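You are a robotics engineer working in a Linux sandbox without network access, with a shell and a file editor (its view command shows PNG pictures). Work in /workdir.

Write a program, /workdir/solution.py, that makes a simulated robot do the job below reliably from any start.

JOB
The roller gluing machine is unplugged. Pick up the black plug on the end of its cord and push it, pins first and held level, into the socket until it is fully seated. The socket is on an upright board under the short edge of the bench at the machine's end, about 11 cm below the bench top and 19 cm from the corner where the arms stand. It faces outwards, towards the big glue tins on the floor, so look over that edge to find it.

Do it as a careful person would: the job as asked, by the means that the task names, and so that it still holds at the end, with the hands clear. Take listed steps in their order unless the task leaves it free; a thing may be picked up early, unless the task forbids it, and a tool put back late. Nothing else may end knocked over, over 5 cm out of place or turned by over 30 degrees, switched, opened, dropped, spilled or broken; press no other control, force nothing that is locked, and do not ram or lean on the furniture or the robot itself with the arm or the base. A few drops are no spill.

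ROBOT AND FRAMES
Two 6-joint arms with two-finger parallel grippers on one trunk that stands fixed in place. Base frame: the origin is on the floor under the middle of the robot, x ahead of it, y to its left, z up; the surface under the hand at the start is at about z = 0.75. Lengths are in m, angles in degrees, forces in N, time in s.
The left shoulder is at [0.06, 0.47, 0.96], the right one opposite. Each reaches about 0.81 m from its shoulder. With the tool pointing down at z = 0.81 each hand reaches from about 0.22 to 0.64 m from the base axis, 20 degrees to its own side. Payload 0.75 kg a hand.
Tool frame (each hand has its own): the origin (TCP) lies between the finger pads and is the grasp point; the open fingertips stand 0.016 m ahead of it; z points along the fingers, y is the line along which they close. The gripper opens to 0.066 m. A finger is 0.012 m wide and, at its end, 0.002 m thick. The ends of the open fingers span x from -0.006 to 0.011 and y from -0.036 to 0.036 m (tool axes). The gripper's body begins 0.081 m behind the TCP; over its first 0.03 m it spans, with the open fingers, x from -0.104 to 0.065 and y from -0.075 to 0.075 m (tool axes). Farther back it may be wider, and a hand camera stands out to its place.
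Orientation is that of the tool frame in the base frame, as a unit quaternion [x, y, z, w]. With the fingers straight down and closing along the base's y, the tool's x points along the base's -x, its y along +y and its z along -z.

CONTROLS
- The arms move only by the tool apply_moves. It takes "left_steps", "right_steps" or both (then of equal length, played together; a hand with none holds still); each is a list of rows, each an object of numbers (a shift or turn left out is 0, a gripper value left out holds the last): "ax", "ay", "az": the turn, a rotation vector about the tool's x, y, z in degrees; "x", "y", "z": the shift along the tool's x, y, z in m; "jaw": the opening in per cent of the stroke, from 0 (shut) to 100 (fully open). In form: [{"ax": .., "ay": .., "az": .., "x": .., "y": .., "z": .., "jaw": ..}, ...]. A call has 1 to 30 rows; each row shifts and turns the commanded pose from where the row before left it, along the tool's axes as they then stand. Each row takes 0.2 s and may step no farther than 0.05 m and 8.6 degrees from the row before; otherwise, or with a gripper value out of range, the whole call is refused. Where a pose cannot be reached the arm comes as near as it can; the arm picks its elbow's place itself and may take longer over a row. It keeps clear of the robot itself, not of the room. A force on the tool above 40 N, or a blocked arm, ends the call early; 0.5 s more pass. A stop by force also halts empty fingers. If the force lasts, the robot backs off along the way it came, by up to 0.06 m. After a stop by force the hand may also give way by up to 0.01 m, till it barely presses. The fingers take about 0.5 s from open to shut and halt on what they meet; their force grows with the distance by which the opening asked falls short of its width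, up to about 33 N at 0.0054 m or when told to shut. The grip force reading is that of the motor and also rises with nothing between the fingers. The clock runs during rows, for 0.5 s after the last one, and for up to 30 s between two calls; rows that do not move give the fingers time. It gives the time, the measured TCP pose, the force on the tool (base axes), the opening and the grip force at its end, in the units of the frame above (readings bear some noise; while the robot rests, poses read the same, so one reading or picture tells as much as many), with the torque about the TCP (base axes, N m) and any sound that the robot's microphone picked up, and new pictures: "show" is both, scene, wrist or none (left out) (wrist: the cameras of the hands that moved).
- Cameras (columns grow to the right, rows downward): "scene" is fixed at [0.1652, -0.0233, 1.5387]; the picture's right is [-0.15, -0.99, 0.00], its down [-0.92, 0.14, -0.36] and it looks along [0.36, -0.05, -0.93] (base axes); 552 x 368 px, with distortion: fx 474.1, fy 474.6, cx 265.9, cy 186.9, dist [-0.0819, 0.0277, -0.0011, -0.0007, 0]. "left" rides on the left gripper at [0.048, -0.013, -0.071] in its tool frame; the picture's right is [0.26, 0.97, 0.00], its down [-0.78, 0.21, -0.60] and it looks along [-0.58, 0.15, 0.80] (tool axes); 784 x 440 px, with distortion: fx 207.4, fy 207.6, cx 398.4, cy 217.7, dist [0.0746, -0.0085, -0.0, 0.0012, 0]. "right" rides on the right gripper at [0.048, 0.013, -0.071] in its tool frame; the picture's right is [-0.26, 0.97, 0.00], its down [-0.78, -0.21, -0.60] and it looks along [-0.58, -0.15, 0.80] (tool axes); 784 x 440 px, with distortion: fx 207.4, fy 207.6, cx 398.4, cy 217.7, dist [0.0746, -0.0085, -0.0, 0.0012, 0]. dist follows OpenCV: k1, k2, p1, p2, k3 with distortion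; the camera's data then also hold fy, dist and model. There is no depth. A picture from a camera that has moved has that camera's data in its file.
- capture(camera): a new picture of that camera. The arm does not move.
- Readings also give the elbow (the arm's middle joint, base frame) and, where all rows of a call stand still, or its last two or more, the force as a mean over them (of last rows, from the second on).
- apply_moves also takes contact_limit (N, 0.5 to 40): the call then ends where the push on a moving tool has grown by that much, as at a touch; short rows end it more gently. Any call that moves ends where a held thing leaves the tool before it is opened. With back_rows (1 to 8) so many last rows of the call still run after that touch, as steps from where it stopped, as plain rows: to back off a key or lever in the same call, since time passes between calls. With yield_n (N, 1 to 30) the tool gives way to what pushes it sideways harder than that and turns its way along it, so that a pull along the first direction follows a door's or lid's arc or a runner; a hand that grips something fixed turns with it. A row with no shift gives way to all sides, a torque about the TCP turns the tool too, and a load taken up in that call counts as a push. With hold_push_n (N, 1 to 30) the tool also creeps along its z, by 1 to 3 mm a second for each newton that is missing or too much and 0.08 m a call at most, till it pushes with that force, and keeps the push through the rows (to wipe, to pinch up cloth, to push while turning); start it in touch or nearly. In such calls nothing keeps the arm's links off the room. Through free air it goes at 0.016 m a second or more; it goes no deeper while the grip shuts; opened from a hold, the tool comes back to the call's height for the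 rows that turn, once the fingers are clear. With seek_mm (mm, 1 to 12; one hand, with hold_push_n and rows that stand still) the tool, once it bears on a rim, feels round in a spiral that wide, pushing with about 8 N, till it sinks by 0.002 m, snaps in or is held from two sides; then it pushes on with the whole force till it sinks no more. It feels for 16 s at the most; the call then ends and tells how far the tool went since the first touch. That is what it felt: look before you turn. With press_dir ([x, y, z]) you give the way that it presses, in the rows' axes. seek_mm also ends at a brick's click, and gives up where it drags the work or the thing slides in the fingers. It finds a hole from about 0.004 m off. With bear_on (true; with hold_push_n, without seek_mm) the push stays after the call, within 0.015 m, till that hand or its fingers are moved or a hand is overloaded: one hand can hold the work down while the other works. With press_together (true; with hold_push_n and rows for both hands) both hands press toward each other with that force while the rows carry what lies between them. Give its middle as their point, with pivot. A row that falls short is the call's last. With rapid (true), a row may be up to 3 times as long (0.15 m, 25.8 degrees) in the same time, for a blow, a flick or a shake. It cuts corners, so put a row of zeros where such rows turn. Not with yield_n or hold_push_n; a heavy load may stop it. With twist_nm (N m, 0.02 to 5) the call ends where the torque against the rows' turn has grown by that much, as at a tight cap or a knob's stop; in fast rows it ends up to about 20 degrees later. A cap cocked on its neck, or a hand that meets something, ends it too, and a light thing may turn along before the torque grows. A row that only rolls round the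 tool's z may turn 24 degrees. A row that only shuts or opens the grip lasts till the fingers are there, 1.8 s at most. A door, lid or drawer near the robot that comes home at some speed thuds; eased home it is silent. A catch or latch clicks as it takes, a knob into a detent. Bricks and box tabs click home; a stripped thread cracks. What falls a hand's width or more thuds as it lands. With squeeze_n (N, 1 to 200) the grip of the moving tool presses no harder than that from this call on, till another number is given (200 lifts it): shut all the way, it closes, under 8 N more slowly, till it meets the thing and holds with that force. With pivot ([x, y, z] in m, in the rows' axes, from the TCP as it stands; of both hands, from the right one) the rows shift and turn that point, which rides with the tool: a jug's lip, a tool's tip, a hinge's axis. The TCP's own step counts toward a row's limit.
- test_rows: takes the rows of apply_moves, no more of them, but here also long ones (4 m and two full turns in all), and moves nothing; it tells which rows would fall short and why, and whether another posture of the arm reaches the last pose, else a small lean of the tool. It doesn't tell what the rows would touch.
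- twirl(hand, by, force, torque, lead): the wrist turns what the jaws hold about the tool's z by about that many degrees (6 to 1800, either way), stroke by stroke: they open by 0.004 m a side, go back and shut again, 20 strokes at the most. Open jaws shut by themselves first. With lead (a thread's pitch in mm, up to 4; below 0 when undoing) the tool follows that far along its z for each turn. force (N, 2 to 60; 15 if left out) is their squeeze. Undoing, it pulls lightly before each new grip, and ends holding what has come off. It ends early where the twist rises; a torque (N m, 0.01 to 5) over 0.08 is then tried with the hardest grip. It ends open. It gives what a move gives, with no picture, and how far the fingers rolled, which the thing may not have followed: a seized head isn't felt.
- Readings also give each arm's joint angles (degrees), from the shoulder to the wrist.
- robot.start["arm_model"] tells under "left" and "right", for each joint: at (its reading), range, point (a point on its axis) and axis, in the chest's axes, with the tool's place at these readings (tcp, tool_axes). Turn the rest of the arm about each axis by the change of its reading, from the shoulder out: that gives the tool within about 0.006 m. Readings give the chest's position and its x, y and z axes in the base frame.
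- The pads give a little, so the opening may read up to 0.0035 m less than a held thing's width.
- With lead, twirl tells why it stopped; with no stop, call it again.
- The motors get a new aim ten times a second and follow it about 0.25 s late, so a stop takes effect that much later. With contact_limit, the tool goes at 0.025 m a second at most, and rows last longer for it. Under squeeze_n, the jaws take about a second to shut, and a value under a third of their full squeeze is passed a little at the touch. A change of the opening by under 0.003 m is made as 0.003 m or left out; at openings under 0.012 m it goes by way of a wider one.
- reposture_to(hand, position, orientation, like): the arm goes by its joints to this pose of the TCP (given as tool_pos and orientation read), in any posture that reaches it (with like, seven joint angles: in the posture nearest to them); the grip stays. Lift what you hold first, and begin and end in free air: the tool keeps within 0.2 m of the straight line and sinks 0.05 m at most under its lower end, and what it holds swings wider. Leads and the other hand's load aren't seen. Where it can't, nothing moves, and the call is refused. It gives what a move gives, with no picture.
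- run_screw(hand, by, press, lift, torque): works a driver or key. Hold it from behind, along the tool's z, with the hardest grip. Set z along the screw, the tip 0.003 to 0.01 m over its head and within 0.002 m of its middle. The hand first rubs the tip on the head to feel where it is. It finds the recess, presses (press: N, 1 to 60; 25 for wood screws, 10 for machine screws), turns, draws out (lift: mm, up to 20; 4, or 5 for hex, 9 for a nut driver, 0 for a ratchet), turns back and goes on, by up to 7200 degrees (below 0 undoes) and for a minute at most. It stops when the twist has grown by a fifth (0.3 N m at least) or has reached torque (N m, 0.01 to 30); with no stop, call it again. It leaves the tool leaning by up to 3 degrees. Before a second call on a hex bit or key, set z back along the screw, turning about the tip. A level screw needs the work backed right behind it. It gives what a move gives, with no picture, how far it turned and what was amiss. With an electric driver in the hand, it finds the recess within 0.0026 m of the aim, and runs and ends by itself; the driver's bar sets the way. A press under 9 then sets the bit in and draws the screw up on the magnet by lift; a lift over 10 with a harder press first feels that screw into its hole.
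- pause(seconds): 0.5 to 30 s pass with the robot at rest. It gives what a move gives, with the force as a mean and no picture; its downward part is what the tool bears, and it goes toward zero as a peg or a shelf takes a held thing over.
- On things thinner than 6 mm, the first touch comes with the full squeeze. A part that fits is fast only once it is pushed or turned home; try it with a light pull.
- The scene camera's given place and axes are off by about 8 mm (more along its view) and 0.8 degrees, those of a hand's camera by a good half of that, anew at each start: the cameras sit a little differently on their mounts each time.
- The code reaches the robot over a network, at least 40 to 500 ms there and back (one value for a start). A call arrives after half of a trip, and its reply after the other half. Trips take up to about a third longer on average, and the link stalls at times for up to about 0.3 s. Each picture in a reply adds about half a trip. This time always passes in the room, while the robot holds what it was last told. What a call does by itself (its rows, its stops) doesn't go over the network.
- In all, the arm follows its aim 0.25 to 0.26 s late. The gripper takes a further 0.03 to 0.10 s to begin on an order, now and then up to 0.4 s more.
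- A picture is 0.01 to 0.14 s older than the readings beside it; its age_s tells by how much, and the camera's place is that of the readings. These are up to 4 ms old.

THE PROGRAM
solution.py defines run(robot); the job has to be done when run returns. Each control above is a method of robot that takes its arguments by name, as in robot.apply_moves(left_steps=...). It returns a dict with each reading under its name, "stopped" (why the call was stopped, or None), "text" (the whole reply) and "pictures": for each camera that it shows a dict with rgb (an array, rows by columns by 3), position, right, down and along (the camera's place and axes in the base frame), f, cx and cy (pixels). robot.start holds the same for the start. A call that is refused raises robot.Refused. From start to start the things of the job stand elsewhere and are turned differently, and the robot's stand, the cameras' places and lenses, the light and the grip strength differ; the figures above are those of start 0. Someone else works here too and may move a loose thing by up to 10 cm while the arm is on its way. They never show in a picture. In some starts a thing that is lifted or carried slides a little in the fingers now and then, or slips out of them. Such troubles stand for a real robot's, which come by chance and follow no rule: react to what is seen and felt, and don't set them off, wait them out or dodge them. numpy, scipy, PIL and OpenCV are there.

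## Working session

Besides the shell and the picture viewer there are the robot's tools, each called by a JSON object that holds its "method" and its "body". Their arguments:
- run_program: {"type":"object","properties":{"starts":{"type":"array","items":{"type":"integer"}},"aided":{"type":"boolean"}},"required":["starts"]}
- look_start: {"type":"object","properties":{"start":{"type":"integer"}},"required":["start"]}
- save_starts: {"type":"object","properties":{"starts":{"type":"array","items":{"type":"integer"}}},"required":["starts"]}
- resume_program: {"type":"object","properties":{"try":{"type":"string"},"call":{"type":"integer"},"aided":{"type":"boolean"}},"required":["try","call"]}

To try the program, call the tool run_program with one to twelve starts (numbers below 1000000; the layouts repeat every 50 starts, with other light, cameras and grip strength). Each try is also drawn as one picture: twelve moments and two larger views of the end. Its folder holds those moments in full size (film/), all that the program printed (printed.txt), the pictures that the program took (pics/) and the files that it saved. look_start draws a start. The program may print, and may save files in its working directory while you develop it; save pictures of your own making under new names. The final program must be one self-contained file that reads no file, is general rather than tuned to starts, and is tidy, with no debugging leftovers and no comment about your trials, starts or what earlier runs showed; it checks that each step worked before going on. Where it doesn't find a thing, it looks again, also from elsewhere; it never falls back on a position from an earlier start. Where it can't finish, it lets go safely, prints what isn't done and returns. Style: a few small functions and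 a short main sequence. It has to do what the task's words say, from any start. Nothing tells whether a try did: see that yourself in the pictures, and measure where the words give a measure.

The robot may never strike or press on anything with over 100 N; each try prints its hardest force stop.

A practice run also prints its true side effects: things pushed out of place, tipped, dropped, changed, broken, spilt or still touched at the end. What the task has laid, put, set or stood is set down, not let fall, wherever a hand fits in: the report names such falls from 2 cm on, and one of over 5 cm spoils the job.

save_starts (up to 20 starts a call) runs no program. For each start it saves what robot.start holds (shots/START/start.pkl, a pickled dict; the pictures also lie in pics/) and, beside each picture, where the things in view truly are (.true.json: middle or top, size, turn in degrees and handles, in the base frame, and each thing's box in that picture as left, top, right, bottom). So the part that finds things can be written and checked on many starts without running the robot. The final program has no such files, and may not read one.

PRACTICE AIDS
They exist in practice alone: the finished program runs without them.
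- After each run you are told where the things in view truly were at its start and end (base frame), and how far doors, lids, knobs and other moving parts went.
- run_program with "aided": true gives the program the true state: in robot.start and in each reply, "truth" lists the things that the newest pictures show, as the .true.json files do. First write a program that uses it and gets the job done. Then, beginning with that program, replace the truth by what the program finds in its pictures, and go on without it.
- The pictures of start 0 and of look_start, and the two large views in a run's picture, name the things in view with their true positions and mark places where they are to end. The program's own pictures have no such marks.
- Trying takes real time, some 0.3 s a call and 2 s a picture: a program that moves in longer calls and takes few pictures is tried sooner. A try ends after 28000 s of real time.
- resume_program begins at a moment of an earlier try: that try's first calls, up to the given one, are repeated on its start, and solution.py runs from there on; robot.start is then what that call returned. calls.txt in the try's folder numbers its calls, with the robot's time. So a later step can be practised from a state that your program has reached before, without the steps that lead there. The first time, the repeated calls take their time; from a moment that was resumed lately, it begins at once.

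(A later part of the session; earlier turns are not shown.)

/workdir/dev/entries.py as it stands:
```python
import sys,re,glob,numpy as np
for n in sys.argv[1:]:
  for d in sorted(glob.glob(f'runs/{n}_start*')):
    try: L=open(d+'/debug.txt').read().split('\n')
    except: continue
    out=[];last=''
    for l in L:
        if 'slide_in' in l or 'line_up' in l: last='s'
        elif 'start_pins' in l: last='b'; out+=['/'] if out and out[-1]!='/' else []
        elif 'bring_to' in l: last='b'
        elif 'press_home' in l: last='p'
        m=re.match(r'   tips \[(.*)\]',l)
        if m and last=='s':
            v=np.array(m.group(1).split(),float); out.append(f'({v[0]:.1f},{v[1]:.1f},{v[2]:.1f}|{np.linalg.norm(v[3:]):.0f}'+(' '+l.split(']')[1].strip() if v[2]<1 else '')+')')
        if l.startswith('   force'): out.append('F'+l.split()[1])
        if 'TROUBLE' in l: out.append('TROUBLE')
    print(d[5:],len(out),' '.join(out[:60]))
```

{"method": "run_program", "body": {"starts": [26,0,9,29,24,27], "aided": true}}

```text
start 26: the program ran to its end; ended at 127 s after 88 calls; force stops 0; side effects: none; picture: runs/032_start26/film.png
truly, at the start (base frame, m): roller gluing machine plug middle [0.494, -0.135, 0.771], turned -157.0 degrees; socket middle [0.48, 0.048, 0.64], turned -180.0 degrees; wooden mallet middle [0.744, -0.266, 0.804], turned 151.0 degrees; white work tray middle [0.615, -0.335, 0.765], turned 90.0 degrees; tangle of rubber bands middle [0.709, -0.235, 0.769], turned 105.0 degrees; tangle of rubber bands middle [0.687, -0.154, 0.769], turned 105.0 degrees; glue pot lid middle [0.77, -0.359, 0.834], turned 90.0 degrees; tangle of rubber bands middle [0.665, -0.07, 0.769], turned 105.0 degrees; rubber band tin middle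 [0.716, -0.145, 0.769], turned 105.0 degrees; yellow pull ring middle [0.721, -0.409, 0.752], turned 98.0 degrees; yellow glue pot middle [0.77, -0.359, 0.793], turned 90.0 degrees; tangle of rubber bands middle [0.767, -0.219, 0.769], turned 105.0 degrees; tangle of rubber bands middle [0.745, -0.137, 0.769], turned 105.0 degrees; tangle of rubber bands middle [0.723, -0.055, 0.769], turned 105.0 degrees; tally sheet middle [0.737, -0.507, 0.764], its own corners [[0.822, -0.577, 0.763], [0.831, -0.45, 0.764], [0.652, -0.437, 0.764], [0.643, -0.565, 0.763]], 100% lying open; tally book middle [0.753, -0.509, 0.758], turned 86.0 degrees
truly, at the end (base frame, m): roller gluing machine plug middle [0.48, 0.062, 0.64], turned 1.0 degrees; socket middle [0.48, 0.048, 0.64], turned -180.0 degrees; roller gluing machine cord middle [0.694, 0.059, 0.606]; tangle of rubber bands middle [0.665, -0.07, 0.769], turned 105.0 degrees; tangle of rubber bands middle [0.723, -0.055, 0.769], turned 105.0 degrees; batch card middle [0.602, -0.52, 0.759], turned 99.0 degrees; glued block of batch cards middle [0.598, -0.525, 0.755], turned 92.0 degrees; white work tray middle [0.615, -0.335, 0.765], turned 90.0 degrees; rubber stamp middle [0.595, -0.65, 0.79], turned 90.0 degrees; tangle of rubber bands middle [0.687, -0.154, 0.769], turned 105.0 degrees; rubber band tin middle [0.716, -0.145, 0.769], turned 105.0 degrees; tangle of rubber bands middle [0.745, -0.137, 0.769], turned 105.0 degrees; wooden mallet middle [0.744, -0.266, 0.804], turned 151.0 degrees
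The plug is seated in the socket.

start 0: the program ran to its end; ended at 127 s after 79 calls; force stops 0; side effects: none; picture: runs/032_start0/film.png
truly, at the start (base frame, m): roller gluing machine plug middle [0.467, -0.085, 0.77], turned -4.0 degrees; socket middle [0.53, -0.002, 0.64], turned -180.0 degrees; wooden mallet middle [0.795, -0.316, 0.804], turned 151.0 degrees
truly, at the end (base frame, m): roller gluing machine plug middle [0.53, 0.012, 0.64], turned 1.0 degrees; socket middle [0.53, -0.002, 0.64], turned -180.0 degrees; roller gluing machine cord middle [0.731, 0.004, 0.569]; tangle of rubber bands middle [0.715, -0.12, 0.769], turned 105.0 degrees; tangle of rubber bands middle [0.773, -0.105, 0.769], turned 105.0 degrees; tangle of rubber bands middle [0.737, -0.203, 0.769], turned 105.0 degrees; rubber band tin middle [0.766, -0.194, 0.769], turned 105.0 degrees; white work tray middle [0.665, -0.385, 0.765], turned 90.0 degrees; batch card middle [0.652, -0.57, 0.759], turned 99.0 degrees; glued block of batch cards middle [0.648, -0.575, 0.755], turned 92.0 degrees; tangle of rubber bands middle [0.795, -0.187, 0.769], turned 105.0 degrees; wooden mallet middle [0.795, -0.316, 0.804], turned 151.0 degrees
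The plug is seated in the socket.

start 9: the program ran to its end; ended at 278 s after 164 calls; force stops 4, the hardest at 60 N; side effects: none; picture: runs/032_start9/film.png
truly, at the start (base frame, m): roller gluing machine plug middle [0.523, -0.135, 0.771], turned -85.0 degrees; socket middle [0.53, -0.052, 0.64], turned -180.0 degrees; wooden mallet middle [0.795, -0.366, 0.804], turned 151.0 degrees
truly, at the end (base frame, m): roller gluing machine plug middle [0.529, -0.025, 0.639], turned 3.0 degrees; socket middle [0.53, -0.052, 0.64], turned -180.0 degrees; white work tray middle [0.665, -0.435, 0.765], turned 90.0 degrees; wooden mallet middle [0.795, -0.366, 0.804], turned 151.0 degrees; batch card middle [0.652, -0.62, 0.759], turned 99.0 degrees; glued block of batch cards middle [0.648, -0.625, 0.755], turned 92.0 degrees
truly, parts that move: roller head turns from 0 (shut) to 9 (open) degrees: -0 at the start, -0 to -0 on the way, -0 at the end; power knob turns from 0 (shut) to 90 (open) degrees: 0 at the start, 0 to 0 on the way, 0 at the end
Once more: the plug was not carried.
Once more: the plug is not where it should be.
Once more: the plug was not found.
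Once more: the plug is out of reach.
Once more: the plug is out of reach.
The plug is not seated: the plug is out of reach.

start 29: the program ran to its end; ended at 239 s after 127 calls; force stops 0; side effects: none; picture: runs/032_start29/film.png
truly, at the start (base frame, m): roller gluing machine plug middle [0.557, -0.243, 0.771], turned 115.0 degrees; socket middle [0.53, -0.052, 0.64], turned -180.0 degrees; wooden mallet middle [0.794, -0.366, 0.804], turned 151.0 degrees; white work tray middle [0.665, -0.435, 0.765], turned 90.0 degrees; tangle of rubber bands middle [0.759, -0.335, 0.769], turned 105.0 degrees; tangle of rubber bands middle [0.737, -0.254, 0.769], turned 105.0 degrees; batch card middle [0.652, -0.62, 0.759], turned 99.0 degrees; glued block of batch cards middle [0.648, -0.625, 0.755], turned 92.0 degrees; tangle of rubber bands middle [0.715, -0.17, 0.769], turned 105.0 degrees
truly, at the end (base frame, m): roller gluing machine plug middle [0.53, -0.037, 0.64], turned 1.0 degrees; socket middle [0.53, -0.052, 0.64], turned -180.0 degrees; roller gluing machine cord middle [0.752, -0.038, 0.58]; tangle of rubber bands middle [0.715, -0.17, 0.769], turned 105.0 degrees; tangle of rubber bands middle [0.773, -0.155, 0.769], turned 105.0 degrees; white work tray middle [0.665, -0.435, 0.765], turned 90.0 degrees; rubber band tin middle [0.766, -0.245, 0.769], turned 105.0 degrees; wooden mallet middle [0.794, -0.366, 0.804], turned 151.0 degrees; batch card middle [0.652, -0.62, 0.759], turned 99.0 degrees; glued block of batch cards middle [0.648, -0.625, 0.755], turned 92.0 degrees
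Once more: the plug is not where it should be.
The plug is seated in the socket.

start 24: the program ran to its end; ended at 103 s after 71 calls; force stops 0; side effects: none; picture: runs/032_start24/film.png
truly, at the start (base frame, m): roller gluing machine plug middle [0.39, -0.097, 0.771], turned 95.0 degrees; socket middle [0.48, -0.002, 0.64], turned -180.0 degrees; wooden mallet middle [0.744, -0.316, 0.804], turned 151.0 degrees; tangle of rubber bands middle [0.665, -0.12, 0.769], turned 105.0 degrees; tangle of rubber bands middle [0.687, -0.204, 0.769], turned 105.0 degrees; white work tray middle [0.615, -0.385, 0.765], turned 90.0 degrees; rubber band tin middle [0.716, -0.195, 0.769], turned 105.0 degrees; tangle of rubber bands middle [0.709, -0.285, 0.769], turned 105.0 degrees; tangle of rubber bands middle [0.723, -0.105, 0.769], turned 105.0 degrees; tangle of rubber bands middle [0.745, -0.187, 0.769], turned 105.0 degrees; tangle of rubber bands middle [0.767, -0.269, 0.769], turned 105.0 degrees
truly, at the end (base frame, m): roller gluing machine plug middle [0.48, 0.012, 0.64], turned 0.0 degrees; socket middle [0.48, -0.002, 0.64], turned -180.0 degrees; tangle of rubber bands middle [0.665, -0.12, 0.769], turned 105.0 degrees; roller gluing machine cord middle [0.702, -0.019, 0.576]; tangle of rubber bands middle [0.723, -0.105, 0.769], turned 105.0 degrees; white work tray middle [0.615, -0.385, 0.765], turned 90.0 degrees; batch card middle [0.602, -0.57, 0.759], turned 99.0 degrees; glued block of batch cards middle [0.598, -0.575, 0.755], turned 92.0 degrees; tangle of rubber bands middle [0.687, -0.204, 0.769], turned 105.0 degrees; wooden mallet middle [0.744, -0.316, 0.804], turned 151.0 degrees; rubber band tin middle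 [0.716, -0.195, 0.769], turned 105.0 degrees; rubber stamp middle [0.595, -0.7, 0.79], turned 90.0 degrees; tangle of rubber bands middle [0.745, -0.187, 0.769], turned 105.0 degrees
The plug is seated in the socket.

start 27: the program ran to its end; ended at 109 s after 76 calls; force stops 0; side effects: none; picture: runs/032_start27/film.png
truly, at the start (base frame, m): roller gluing machine plug middle [0.378, -0.165, 0.77], turned 64.0 degrees; socket middle [0.48, -0.052, 0.64], turned -180.0 degrees; wooden mallet middle [0.745, -0.366, 0.804], turned 151.0 degrees; tangle of rubber bands middle [0.665, -0.17, 0.769], turned 105.0 degrees; tangle of rubber bands middle [0.688, -0.253, 0.769], turned 105.0 degrees; white work tray middle [0.615, -0.435, 0.765], turned 90.0 degrees; roller gluing machine cord middle [0.621, -0.05, 0.664]; rubber band tin middle [0.716, -0.244, 0.769], turned 105.0 degrees; tangle of rubber bands middle [0.723, -0.155, 0.769], turned 105.0 degrees; tangle of rubber bands middle [0.709, -0.334, 0.769], turned 105.0 degrees
truly, at the end (base frame, m): roller gluing machine plug middle [0.48, -0.037, 0.64], turned -1.0 degrees; socket middle [0.48, -0.052, 0.64], turned -180.0 degrees; tangle of rubber bands middle [0.665, -0.17, 0.769], turned 105.0 degrees; roller gluing machine cord middle [0.695, -0.057, 0.564]; tangle of rubber bands middle [0.723, -0.155, 0.769], turned 105.0 degrees; white work tray middle [0.615, -0.435, 0.765], turned 90.0 degrees; wooden mallet middle [0.745, -0.366, 0.804], turned 151.0 degrees; batch card middle [0.602, -0.62, 0.759], turned 99.0 degrees; glued block of batch cards middle [0.598, -0.625, 0.755], turned 92.0 degrees; tangle of rubber bands middle [0.688, -0.253, 0.769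], turned 105.0 degrees; rubber band tin middle [0.716, -0.244, 0.769], turned 105.0 degrees; tangle of rubber bands middle [0.745, -0.237, 0.769], turned 105.0 degrees
The plug is seated in the socket.
```

```bash
cd /workdir && python dev/entries.py 032; grep -n "TROUBLE\|!!" runs/032_start{9,29}/debug.txt | cut -c1-220
```

```text
032_start0 13 (0.2,1.4,6.4|0) (-0.7,0.5,1.4|1) (-0.2,0.7,-1.5|1 T-2/91) F3 (-0.2,0.1,-3.1|1 T-4/91) F5 (-0.2,-0.1,-4.6|3 T-5/88) F7 (-0.2,0.3,-6.3|3 T-7/88) F9 (-0.1,0.4,-7.5|3 T-8/88) F11 (0.1,0.6,-9.7|3 T-10/88)
032_start24 13 (-1.1,1.1,7.8|1) (0.3,0.5,3.5|1) (-0.5,1.0,0.5|1 T0/91) F3 (-0.9,0.3,-1.8|1 T-2/91) F5 (-0.3,0.6,-3.6|2 T-4/90) F7 (-0.4,0.3,-5.4|4 T-5/87) F9 (-0.4,0.6,-7.7|3 T-8/89) F11 (-0.4,0.6,-9.6|2 T-10/89)
032_start26 14 (-1.0,1.0,9.1|0) (-0.2,1.4,5.4|0) (0.3,0.4,2.5|0) (-1.2,1.2,-1.2|0 T-1/91) F3 (-0.7,0.6,-2.5|0 T-2/91) F5 (-0.3,1.0,-4.6|4 T-4/88) F7 (-0.1,1.1,-6.3|3 T-6/89) F9 (-0.0,1.1,-7.6|4 T-7/88) F11 (0.0,1.1,-9.8|3 T-9/88)
032_start27 15 (0.1,-0.1,4.9|1) (1.1,0.8,2.0|1) (-0.8,0.9,-1.2|1 T-1/91) F3 (0.3,-0.1,-2.1|1 T-2/91) F5 (0.1,0.6,-3.5|4 T-3/88) F7 (0.1,0.8,-4.7|7 T-5/85) F9 (0.2,0.9,-5.5|6 T-5/86) F11 (0.3,1.0,-6.2|5 T-6/87) F13 (0.3,1.2,-7.7|4 T-7/87)
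032_start29 17 TROUBLE / (-1.8,1.6,6.8|1) (-0.6,2.4,3.6|1) (-1.0,0.7,-0.1|1 T-1/89) F3 (-0.6,-0.1,-1.5|1 T-2/89) F5 (-0.1,0.0,-4.1|2 T-5/88) F7 (0.1,0.1,-6.7|3 T-7/90) F9 (0.1,0.2,-8.0|3 T-8/90) F11 (0.1,0.3,-8.0|3 T-8/89) F13 (0.4,0.4,-8.9|3 T-9/88)
032_start9 22 (-0.3,1.4,6.4|1) (-1.1,2.0,1.7|1) (-0.3,0.8,-0.6|1 T-2/91) F3 (-0.4,0.2,-1.9|1 T-3/91) F5 (-0.6,0.0,-4.0|1 T-5/89) F7 (-0.7,0.2,-5.2|2 T-6/90) F9 (-0.6,0.3,-5.6|2 T-6/90) F11 (-1.9,0.4,-5.9|1 T-7/91) F13 (-0.0,0.2,-6.4|5 T-7/90) / TROUBLE TROUBLE TROUBLE TROUBLE TROUBLE TROUBLE
runs/032_start9/debug.txt:113:  !! 60 fetch_and_start>start_pins>go>reach>lead_to>drive stopped in row 7 (left hand): the force on the tool passed its limit at 40 N (the readings are from after the stop); the commanded p
runs/032_start9/debug.txt:115:  !! 61 fetch_and_start>start_pins>go>reach>lead_to>drive stopped in row 4 (left hand): the force on the tool passed its limit at 60 N (the readings are from after the stop); the commanded p
runs/032_start9/debug.txt:117:TROUBLE the plug was not carried
runs/032_start9/debug.txt:118:  !! 62 fetch_and_start>clear_hands>go>reach>lead_to>drive stopped in row 3 (left hand): the force on the tool passed its limit at 51 N (the readings are from after the stop); the commanded 
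runs/032_start9/debug.txt:120:  !! 63 fetch_and_start>clear_hands>go>reach>lead_to>drive stopped in row 3 (left hand): the force on the tool passed its limit at 53 N (the readings are from after the stop); the commanded 
runs/032_start9/debug.txt:149:TROUBLE the plug is not where it should be
runs/032_start9/debug.txt:157:  !! 89 fetch_and_start>clear_hands>go>reach>lead_to>drive None None ['right hand out of reach, approached as far as the arm can: row 3 (row 3: the arm is stretched; short by 0.014 m and 0.0
runs/032_start9/debug.txt:178:TROUBLE the plug was not found
runs/032_start9/debug.txt:202:TROUBLE the plug is out of reach
runs/032_start9/debug.txt:226:TROUBLE the plug is out of reach
runs/032_start9/debug.txt:250:TROUBLE the plug is out of reach
runs/032_start29/debug.txt:38:TROUBLE the plug is not where it should be
runs/032_start29/debug.txt:209:  !! 122 press_home>push>press>drive None snap []
```

```bash
cd /workdir && sed -n 78,122p runs/032_start9/debug.txt | grep -v "plug_in_fingers\|pads" | cut -c1-330; sed -n 20,45p runs/032_start29/debug.txt | cut -c1-220
```

```text
   force 3 (0, np.float64(0.0), -1)
   track 0.76 [ 0.3 -0.4 -0.4  0.  -0.  -0.1]
   tips [-0.4  0.2 -1.9 -0.6 -0.6 -0.7] T-3/91
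  c50 fetch_and_start>start_pins>slide_in>press left p[518.8 -18.8 681.7] q[  44.8   68.2   64.7  104.2    7.1 -114.9] lag[ 1.1 -0.1  0.1  5.9  0.3 -6. ] w9.7 F[-2.4 11.1 11.3] {'rest': 2}
   force 5 (0, np.float64(0.0), -1)
   track 0.77 [-0.3  0.3  0.6 -0.1 -0.1  0.1]
   tips [-0.6  0.  -4.   0.6 -1.2 -0.1] T-5/89
  c52 fetch_and_start>start_pins>slide_in>press left p[517.5 -20.6 681.4] q[  44.7   68.4   64.3  101.6    7.8 -112.5] lag[ 1.2  0.9  0.1  2.3  0.9 -2.7] w9.7 F[0.6 6.4 8.1] {'rest': 2}
   force 7 (0, np.float64(0.6), -1)
   track 0.79 [-0.5 -0.1 -1.1 -0.1 -0.1 -0. ]
   tips [-0.7  0.2 -5.2  0.4 -2.  -0.1] T-6/90
  c54 fetch_and_start>start_pins>slide_in>press left p[516.5 -21.8 681.1] q[  44.6   68.5   64.1   99.6    8.7 -111.3] lag[ 1.5  1.1 -0.1  1.3  1.2 -1.7] w9.7 F[-1.6 12.1 14.5] {'rest': 2}
   force 9 (0, np.float64(0.6), -1)
   track 0.79 [-1.  -0.  -1.2 -0.1 -0.   0. ]
   tips [-0.6  0.3 -5.6  0.1 -2.  -0.2] T-6/90
  c56 fetch_and_start>start_pins>slide_in>press left p[515.4 -22.5 680.2] q[  44.4   68.7   63.8   97.4    9.6 -109.9] lag[ 1.9  1.2 -0.1  1.5  1.  -1.7] w9.7 F[-0.1 12.3 13.9] {'rest': 2}
   force 11 (0, np.float64(0.6), -1)
   track 0.8 [-0.7  0.6 -0.6 -0.  -0.  -0. ]
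   tips [-1.9  0.4 -5.9  0.3 -0.8 -0.1] T-7/91
  c58 fetch_and_start>start_pins>slide_in>press left p[515.  -22.9 680.2] q[  44.4   68.8   63.7   96.1    9.9 -109.1] lag[ 2.3  1.2 -0.3  1.   1.1 -1. ] w9.7 F[-0.2 14.7 14.6] {'rest': 2}
   force 13 (0, np.float64(0.6), -1)
   track 0.8 [ 0.   0.2 -0.   0.  -0.  -0. ]
   tips [-0.   0.2 -6.4  0.1 -4.5 -0.2] T-7/90
  !! 60 fetch_and_start>start_pins>go>reach>lead_to>drive stopped in row 7 (left hand): the force on the tool passed its limit at 40 N (the readings are from after the stop); the commanded pose is now the measured one None []
  c60 fetch_and_start>start_pins>go>reach>lead_to left p[512.9 -20.3 681. ] q[  43.5   68.4   64.5   95.3   12.9 -111.5] lag[0. 0. 0. 0. 0. 0.] w9.5 F[0.6 0.6 0.5] {'stride': 0.01}
  !! 61 fetch_and_start>start_pins>go>reach>lead_to>drive stopped in row 4 (left hand): the force on the tool passed its limit at 60 N (the readings are from after the stop); the commanded pose is now the measured one None []
  c61 fetch_and_start>start_pins>go>reach>lead_to left p[507.1 -10.2 682.3] q[  42.8   66.5   68.6  102.    14.3 -114.9] lag[0. 0. 0. 0. 0. 0.] w5.1 F[ 13.9 -18.2 -21.3] {'stride': 0.015}
TROUBLE the plug was not carried
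  !! 62 fetch_and_start>clear_hands>go>reach>lead_to>drive stopped in row 3 (left hand): the force on the tool passed its limit at 51 N (the readings are from after the stop); the commanded pose is now the measured one None []
  c62 fetch_and_start>clear_hands>go>reach>lead_to left p[507.4 -10.4 681.8] q[  42.6   66.8   68.2  100.    14.8 -114.3] lag[0. 0. 0. 0. 0. 0.] w5.1 F[ 11.4 -14.1 -16.4] {'stride': 0.01}
  !! 63 fetch_and_start>clear_hands>go>reach>lead_to>drive stopped in row 3 (left hand): the force on the tool passed its limit at 53 N (the readings are from after the stop); the commanded pose is now the measured one None []
  c63 fetch_and_start>clear_hands>go>reach>lead_to left p[508. -10. 681.] q[  42.5   66.9   67.3   92.8   14.9 -109.2] lag[0. 0. 0. 0. 0. 0.] w5.1 F[ 5.6 -8.  -9.1] {'stride': 0.02}
  c64 fetch_and_start>clear_hands>grip left p[507.9  -9.8 680.8] q[  42.5   66.9   67.4   93.5   14.8 -109.7] lag[-0.   0.  -0.1 -0.7  0.1  0.5] w30.2 F[ 4.7 -5.3 -4.6] {'jaw': 45, 'rest': 2}
  c12 fetch_and_start>pick_up>go>reach>lead_to right p[ 563.1 -240.1  774.8] q[24.8 41.6 86.3 -1.3 30.7  0.1] lag[ 0.3  0.4 -0.3  0.6 -0.5 -0.6] w66.0 F[-17.   -8.6   5.4] {'stride': 0.015}
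  c13 fetch_and_start>pick_up>take>grip right p[ 563.4 -237.9  774.5] q[24.9 41.7 86.2 -0.8 30.4 -0.8] lag[ 0.2  0.3 -0.2  0.1 -0.2  0.2] w34.9 F[-12.7  -6.3   5. ] {'jaw': 0, 'rest': 2}
  c14 fetch_and_start>pick_up>go>reach>lead_to right p[ 562.  -238.7  808.2] q[25.  37.9 85.6 -1.3 35.7 -0.3] lag[ 0.1 -2.3 -0.2  0.6 -0.3 -0.5] w36.1 F[ 2.8  1.1 -8.6] {'stride': 0.015}
  c15 fetch_and_start>pick_up>reach>lead_to right p[ 463.9 -137.5  876.7] q[  28.7   35.8   77.3   32.4   65.9 -105.6] lag[ 0.3 -2.4 -0.3  0.7  0.1 -0.7] w35.2 F[ -1.5  -1.6 -11.1] {'stride': 0.02}
  c16 fetch_and_start>pick_up>reach>lead_to right p[ 456.5 -140.1  832.3] q[  28.7   41.2   76.7   32.6   66.3 -106. ] lag[ 0.2  0.6  0.4  0.5 -0.3 -0.4] w35.2 F[-3.7 -1.9  3. ] {'stride': 0.02}
  c17 fetch_and_start>hand_over>go>reach>lead_to left p[441.6 -30.4 876.2] q[ 40.4  44.9  73.1  67.8  46.3 132.9] lag[ 0.  -1.9 -0.1  0.2 -0.5 -0.4] w66.0 F[ 6.8 -4.4 -7.3] {'stride': 0.04, 'jaw': 100}
c18 t37 #12 fetch_and_start>hand_over>look tips 0.70 at [439.4 -35.7 873.2] [ 119.8   39.5 -137. ] d [-1.7  0.9  6.1  0.   0.   0.1] (0.2s) 
c18 t37 #13 fetch_and_start>hand_over>plug_on_offer plug 0.51 at [ 472.  -138.9  842.6] [-148.4   -2.7   -1.7] d [-14.1  16.2  19.5  -3.1  -2.    1.6] (1.6s) T[ 461. -144.  823.] y-149.0 t2
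c18 t37 #14 fetch_and_start>hand_over>plug_on_offer>follow plug 0.52 at [ 472.  -139.1  842.4] [-148.3   -2.6   -1.1] d [-14.   16.3  19.3  -2.9  -1.5   1.7] (0.3s) T[ 461. -144.  823.] y-149.0 t2
c18 t37 #15 fetch_and_start>hand_over>plug_on_offer>follow plug 0.52 at [ 472.1 -138.6  842.8] [-148.6   -3.1   -1.8] d [-14.3  16.   19.7  -3.4  -2.2   1.3] (4.6s) T[ 461. -144.  823.] y-149.0 t2
  c19 fetch_and_start>hand_over>go>reach>lead_to left p[456.5 -66.9 876.4] q[ 42.4  52.8  56.8  58.8  49.1 149. ] lag[-0.   0.9 -0.7 -0.2  0.3  0.2] w66.0 F[-18.2  16.6   3.2] {'stride': 0.0225, 'jaw': 100}
c20 t46 #16 fetch_and_start>hand_over>plug_on_offer plug 0.53 at [ 468.8 -141.   841.6] [-148.7   -3.7   -4.8] d [ 3.7  0.  -0.8 -1.2 -3.6 -0.3] (0.2s) T[ 461. -144.  823.] y-149.0 t2
c20 t46 #17 fetch_and_start>hand_over>plug_on_offer>follow plug 0.54 at [ 468.9 -140.8  841.7] [-148.5   -3.5   -3.9] d [ 3.5 -0.1 -0.7 -1.  -2.8 -0.2] (0.1s) T[ 461. -144.  823.] y-149.0 t2
c20 t46 #18 fetch_and_start>hand_over>plug_on_offer>follow plug 0.53 at [ 468.4 -141.6  841.1] [-150.9   -5.5  -10.2] d [ 4.3  0.3 -1.3 -3.2 -8.9 -2.3] (1.2s) T[ 461. -144.  823.] y-149.0 t2
  c21 fetch_and_start>hand_over>go>reach>lead_to left p[453.8 -86.6 860.1] q[ 43.6  58.5  49.1  58.4  50.8 153.8] lag[ 0.1  1.1 -1.  -0.   0.3  0. ] w30.0 F[-19.9  17.7   4. ] {'stride': 0.01, 'jaw': 45}
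c22 t50 #19 fetch_and_start>hand_over>plug_on_offer plug 0.50 at [ 468.4 -140.6  840.8] [-151.2   -5.9   -8.9] d [ 0.3 -0.4 -1.  -2.7 -4.8 -2.5] (0.2s) T[ 461. -144.  823.] y-149.0 t2
c22 t50 #20 fetch_and_start>hand_over>plug_on_offer>follow plug 0.49 at [ 468.1 -141.2  840.4] [-149.2   -4.2   -7. ] d [ 0.8 -0.  -1.4 -0.7 -3.1 -0.7] (0.1s) T[ 461. -144.  823.] y-149.0 t2
c22 t50 #21 fetch_and_start>hand_over>plug_on_offer>follow plug 0.50 at [ 467.8 -141.7  839.9] [-151.7   -6.3  -12.8] d [ 1.3  0.3 -1.9 -3.2 -8.6 -2.8] (1.1s) T[ 461. -144.  823.] y-149.0 t2
TROUBLE the plug is not where it should be
  c23 fetch_and_start>clear_hands>grip left p[453.8 -86.7 860.1] q[ 43.6  58.5  49.   58.4  50.8 153.8] lag[ 0.1  1.1 -1.   0.   0.3 -0. ] w30.0 F[-19.4  18.5   3.8] {'jaw': 45, 'rest': 2}
  c24 fetch_and_start>clear_hands>go>reach>lead_to left p[463.  -43.5 889.7] q[ 39.5  51.5  56.5  58.2  55.6 151.8] lag[ 0.  -2.  -0.  -0.7  0.3  0.5] w30.0 F[ 20.8 -17.4  -5.6] {'stride': 0.015}
  c25 fetch_and_start>clear_hands>reach>lead_to left p[ 462.   -42.7 1025.5] q[ 39.4  39.   57.1  58.4  55.7 151.6] lag[ 0.1 -1.6 -0.6 -0.2  0.2  0.3] w30.0 F[ 15.5 -10.9  -2.1] 
  c26 fetch_and_start>clear_hands>reach>lead_to left p[ 330.9  450.4 1008.3] q[  3.1 -16.9 117.8   1.4  77.    3.2] lag[ 0.7 -0.9  0.3 -1.4  0.3  0.8] w30.0 F[13.3 -0.9  1.4] 
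  c27 fetch_and_start>clear_hands>set_down>reach>lead_to right p[ 578.3 -229.4  831.8] q[25.1 36.1 85.7 -1.  31.  -0.8] lag[-0.3 -2.6  1.1  0.2 -1.   0. ] w35.3 F[20.6 10.1 -7. ] {'stride': 0.02}
  c28 fetch_and_start>clear_hands>set_down>go>reach>lead_to right p[ 562.9 -239.5  787.9] q[24.8 40.  86.3 -0.6 32.2 -1. ] lag[-0.   0.6  0.6 -0.2 -0.3  0.2] w35.3 F[2.9 3.1 4.1] {'stride': 0.01}
  c29 fetch_and_start>clear_hands>grip right p[ 562.7 -239.9  787.5] q[24.7 40.  86.4 -0.6 32.1 -1. ] lag[-0.   0.6  0.5 -0.2 -0.2  0.2] w66.0 F[-2.9 -1.2 -0.6] {'jaw': 100, 'rest': 2}
```

View /workdir/runs/032_start9/film.png

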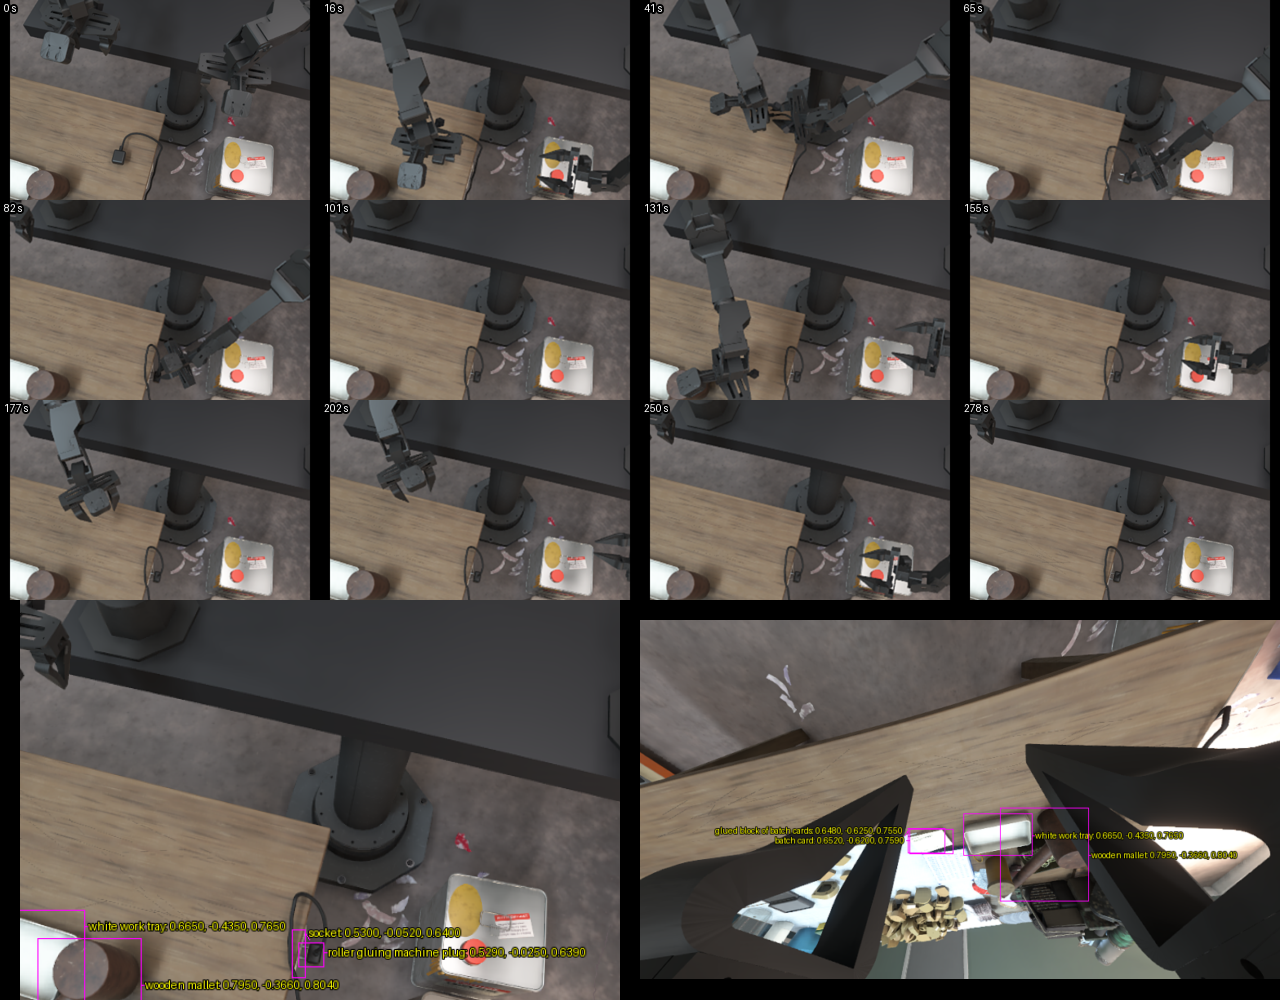

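```bash
cd /workdir && cat dev/show.py; python dev/show.py 2 032_start29:13,16,19,21; grep -h "plug_on_offer plug" runs/03[012]_start*/debug.txt | awk '{print $6}' | sort | uniq -c | awk '{printf "%s:%s ",$2,$1}'
```

```text
exec(open('dev/tools.py').read())
def load(run):
    run=glob.glob(f'runs/{run}*')[0]; return pickle.load(open(run+'/log.pkl','rb'))
def view(e):
    v=View(e['picture'],e['place']); v.hidden=np.unpackbits(e['hidden'])[:v.grey.size].reshape(v.grey.shape); return v
def tile(e,label,W=390,r=None):
    v=view(e); far=np.linalg.norm(e['at'][:3,3]-v.place[:3,3]); r=r or {'plug':0.05,'socket':0.075,'tips':0.06}[e['name']]
    h=r/far*v.lens[0,0]; items=[(e['shape'],e['at'],(0,255,0))]
    if e['name']=='plug': items.append(([(p,1) for p in PINS]+[(BODY,None)],e['at'],(0,0,255)))
    return draw(v,items,half=(h,h*0.8),k=W/2/h,text=f"{label} {e['who'].split('>')[0]} {e['score']:.2f}")
if __name__=='__main__':
    I=[]
    for a in sys.argv[2:]:
        run,_,sel=a.partition(':'); L=load(run)
        idx=[i for i,e in enumerate(L) if (not sel and e['name']!='tips') or any(s and (s==str(i) or s==str(i-len(L)) or (not s.lstrip('-').isdigit() and s in e['who'] and e['name']!='tips')) for s in sel.split(','))]
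        I+=[tile(L[i],f'{run[-3:]}#{i}',1950//int(sys.argv[1])) for i in idx]
    mont(I,int(sys.argv[1]),w=1950//int(sys.argv[1]))
0.50:1 0.51:1 0.52:1 0.53:2 0.54:1 0.58:2 0.59:1 0.61:1 0.66:2 0.67:4 0.68:5 0.69:3 0.70:2 0.71:5 0.72:5 0.73:10 0.74:14 0.75:21 0.76:17 0.78:1 
```

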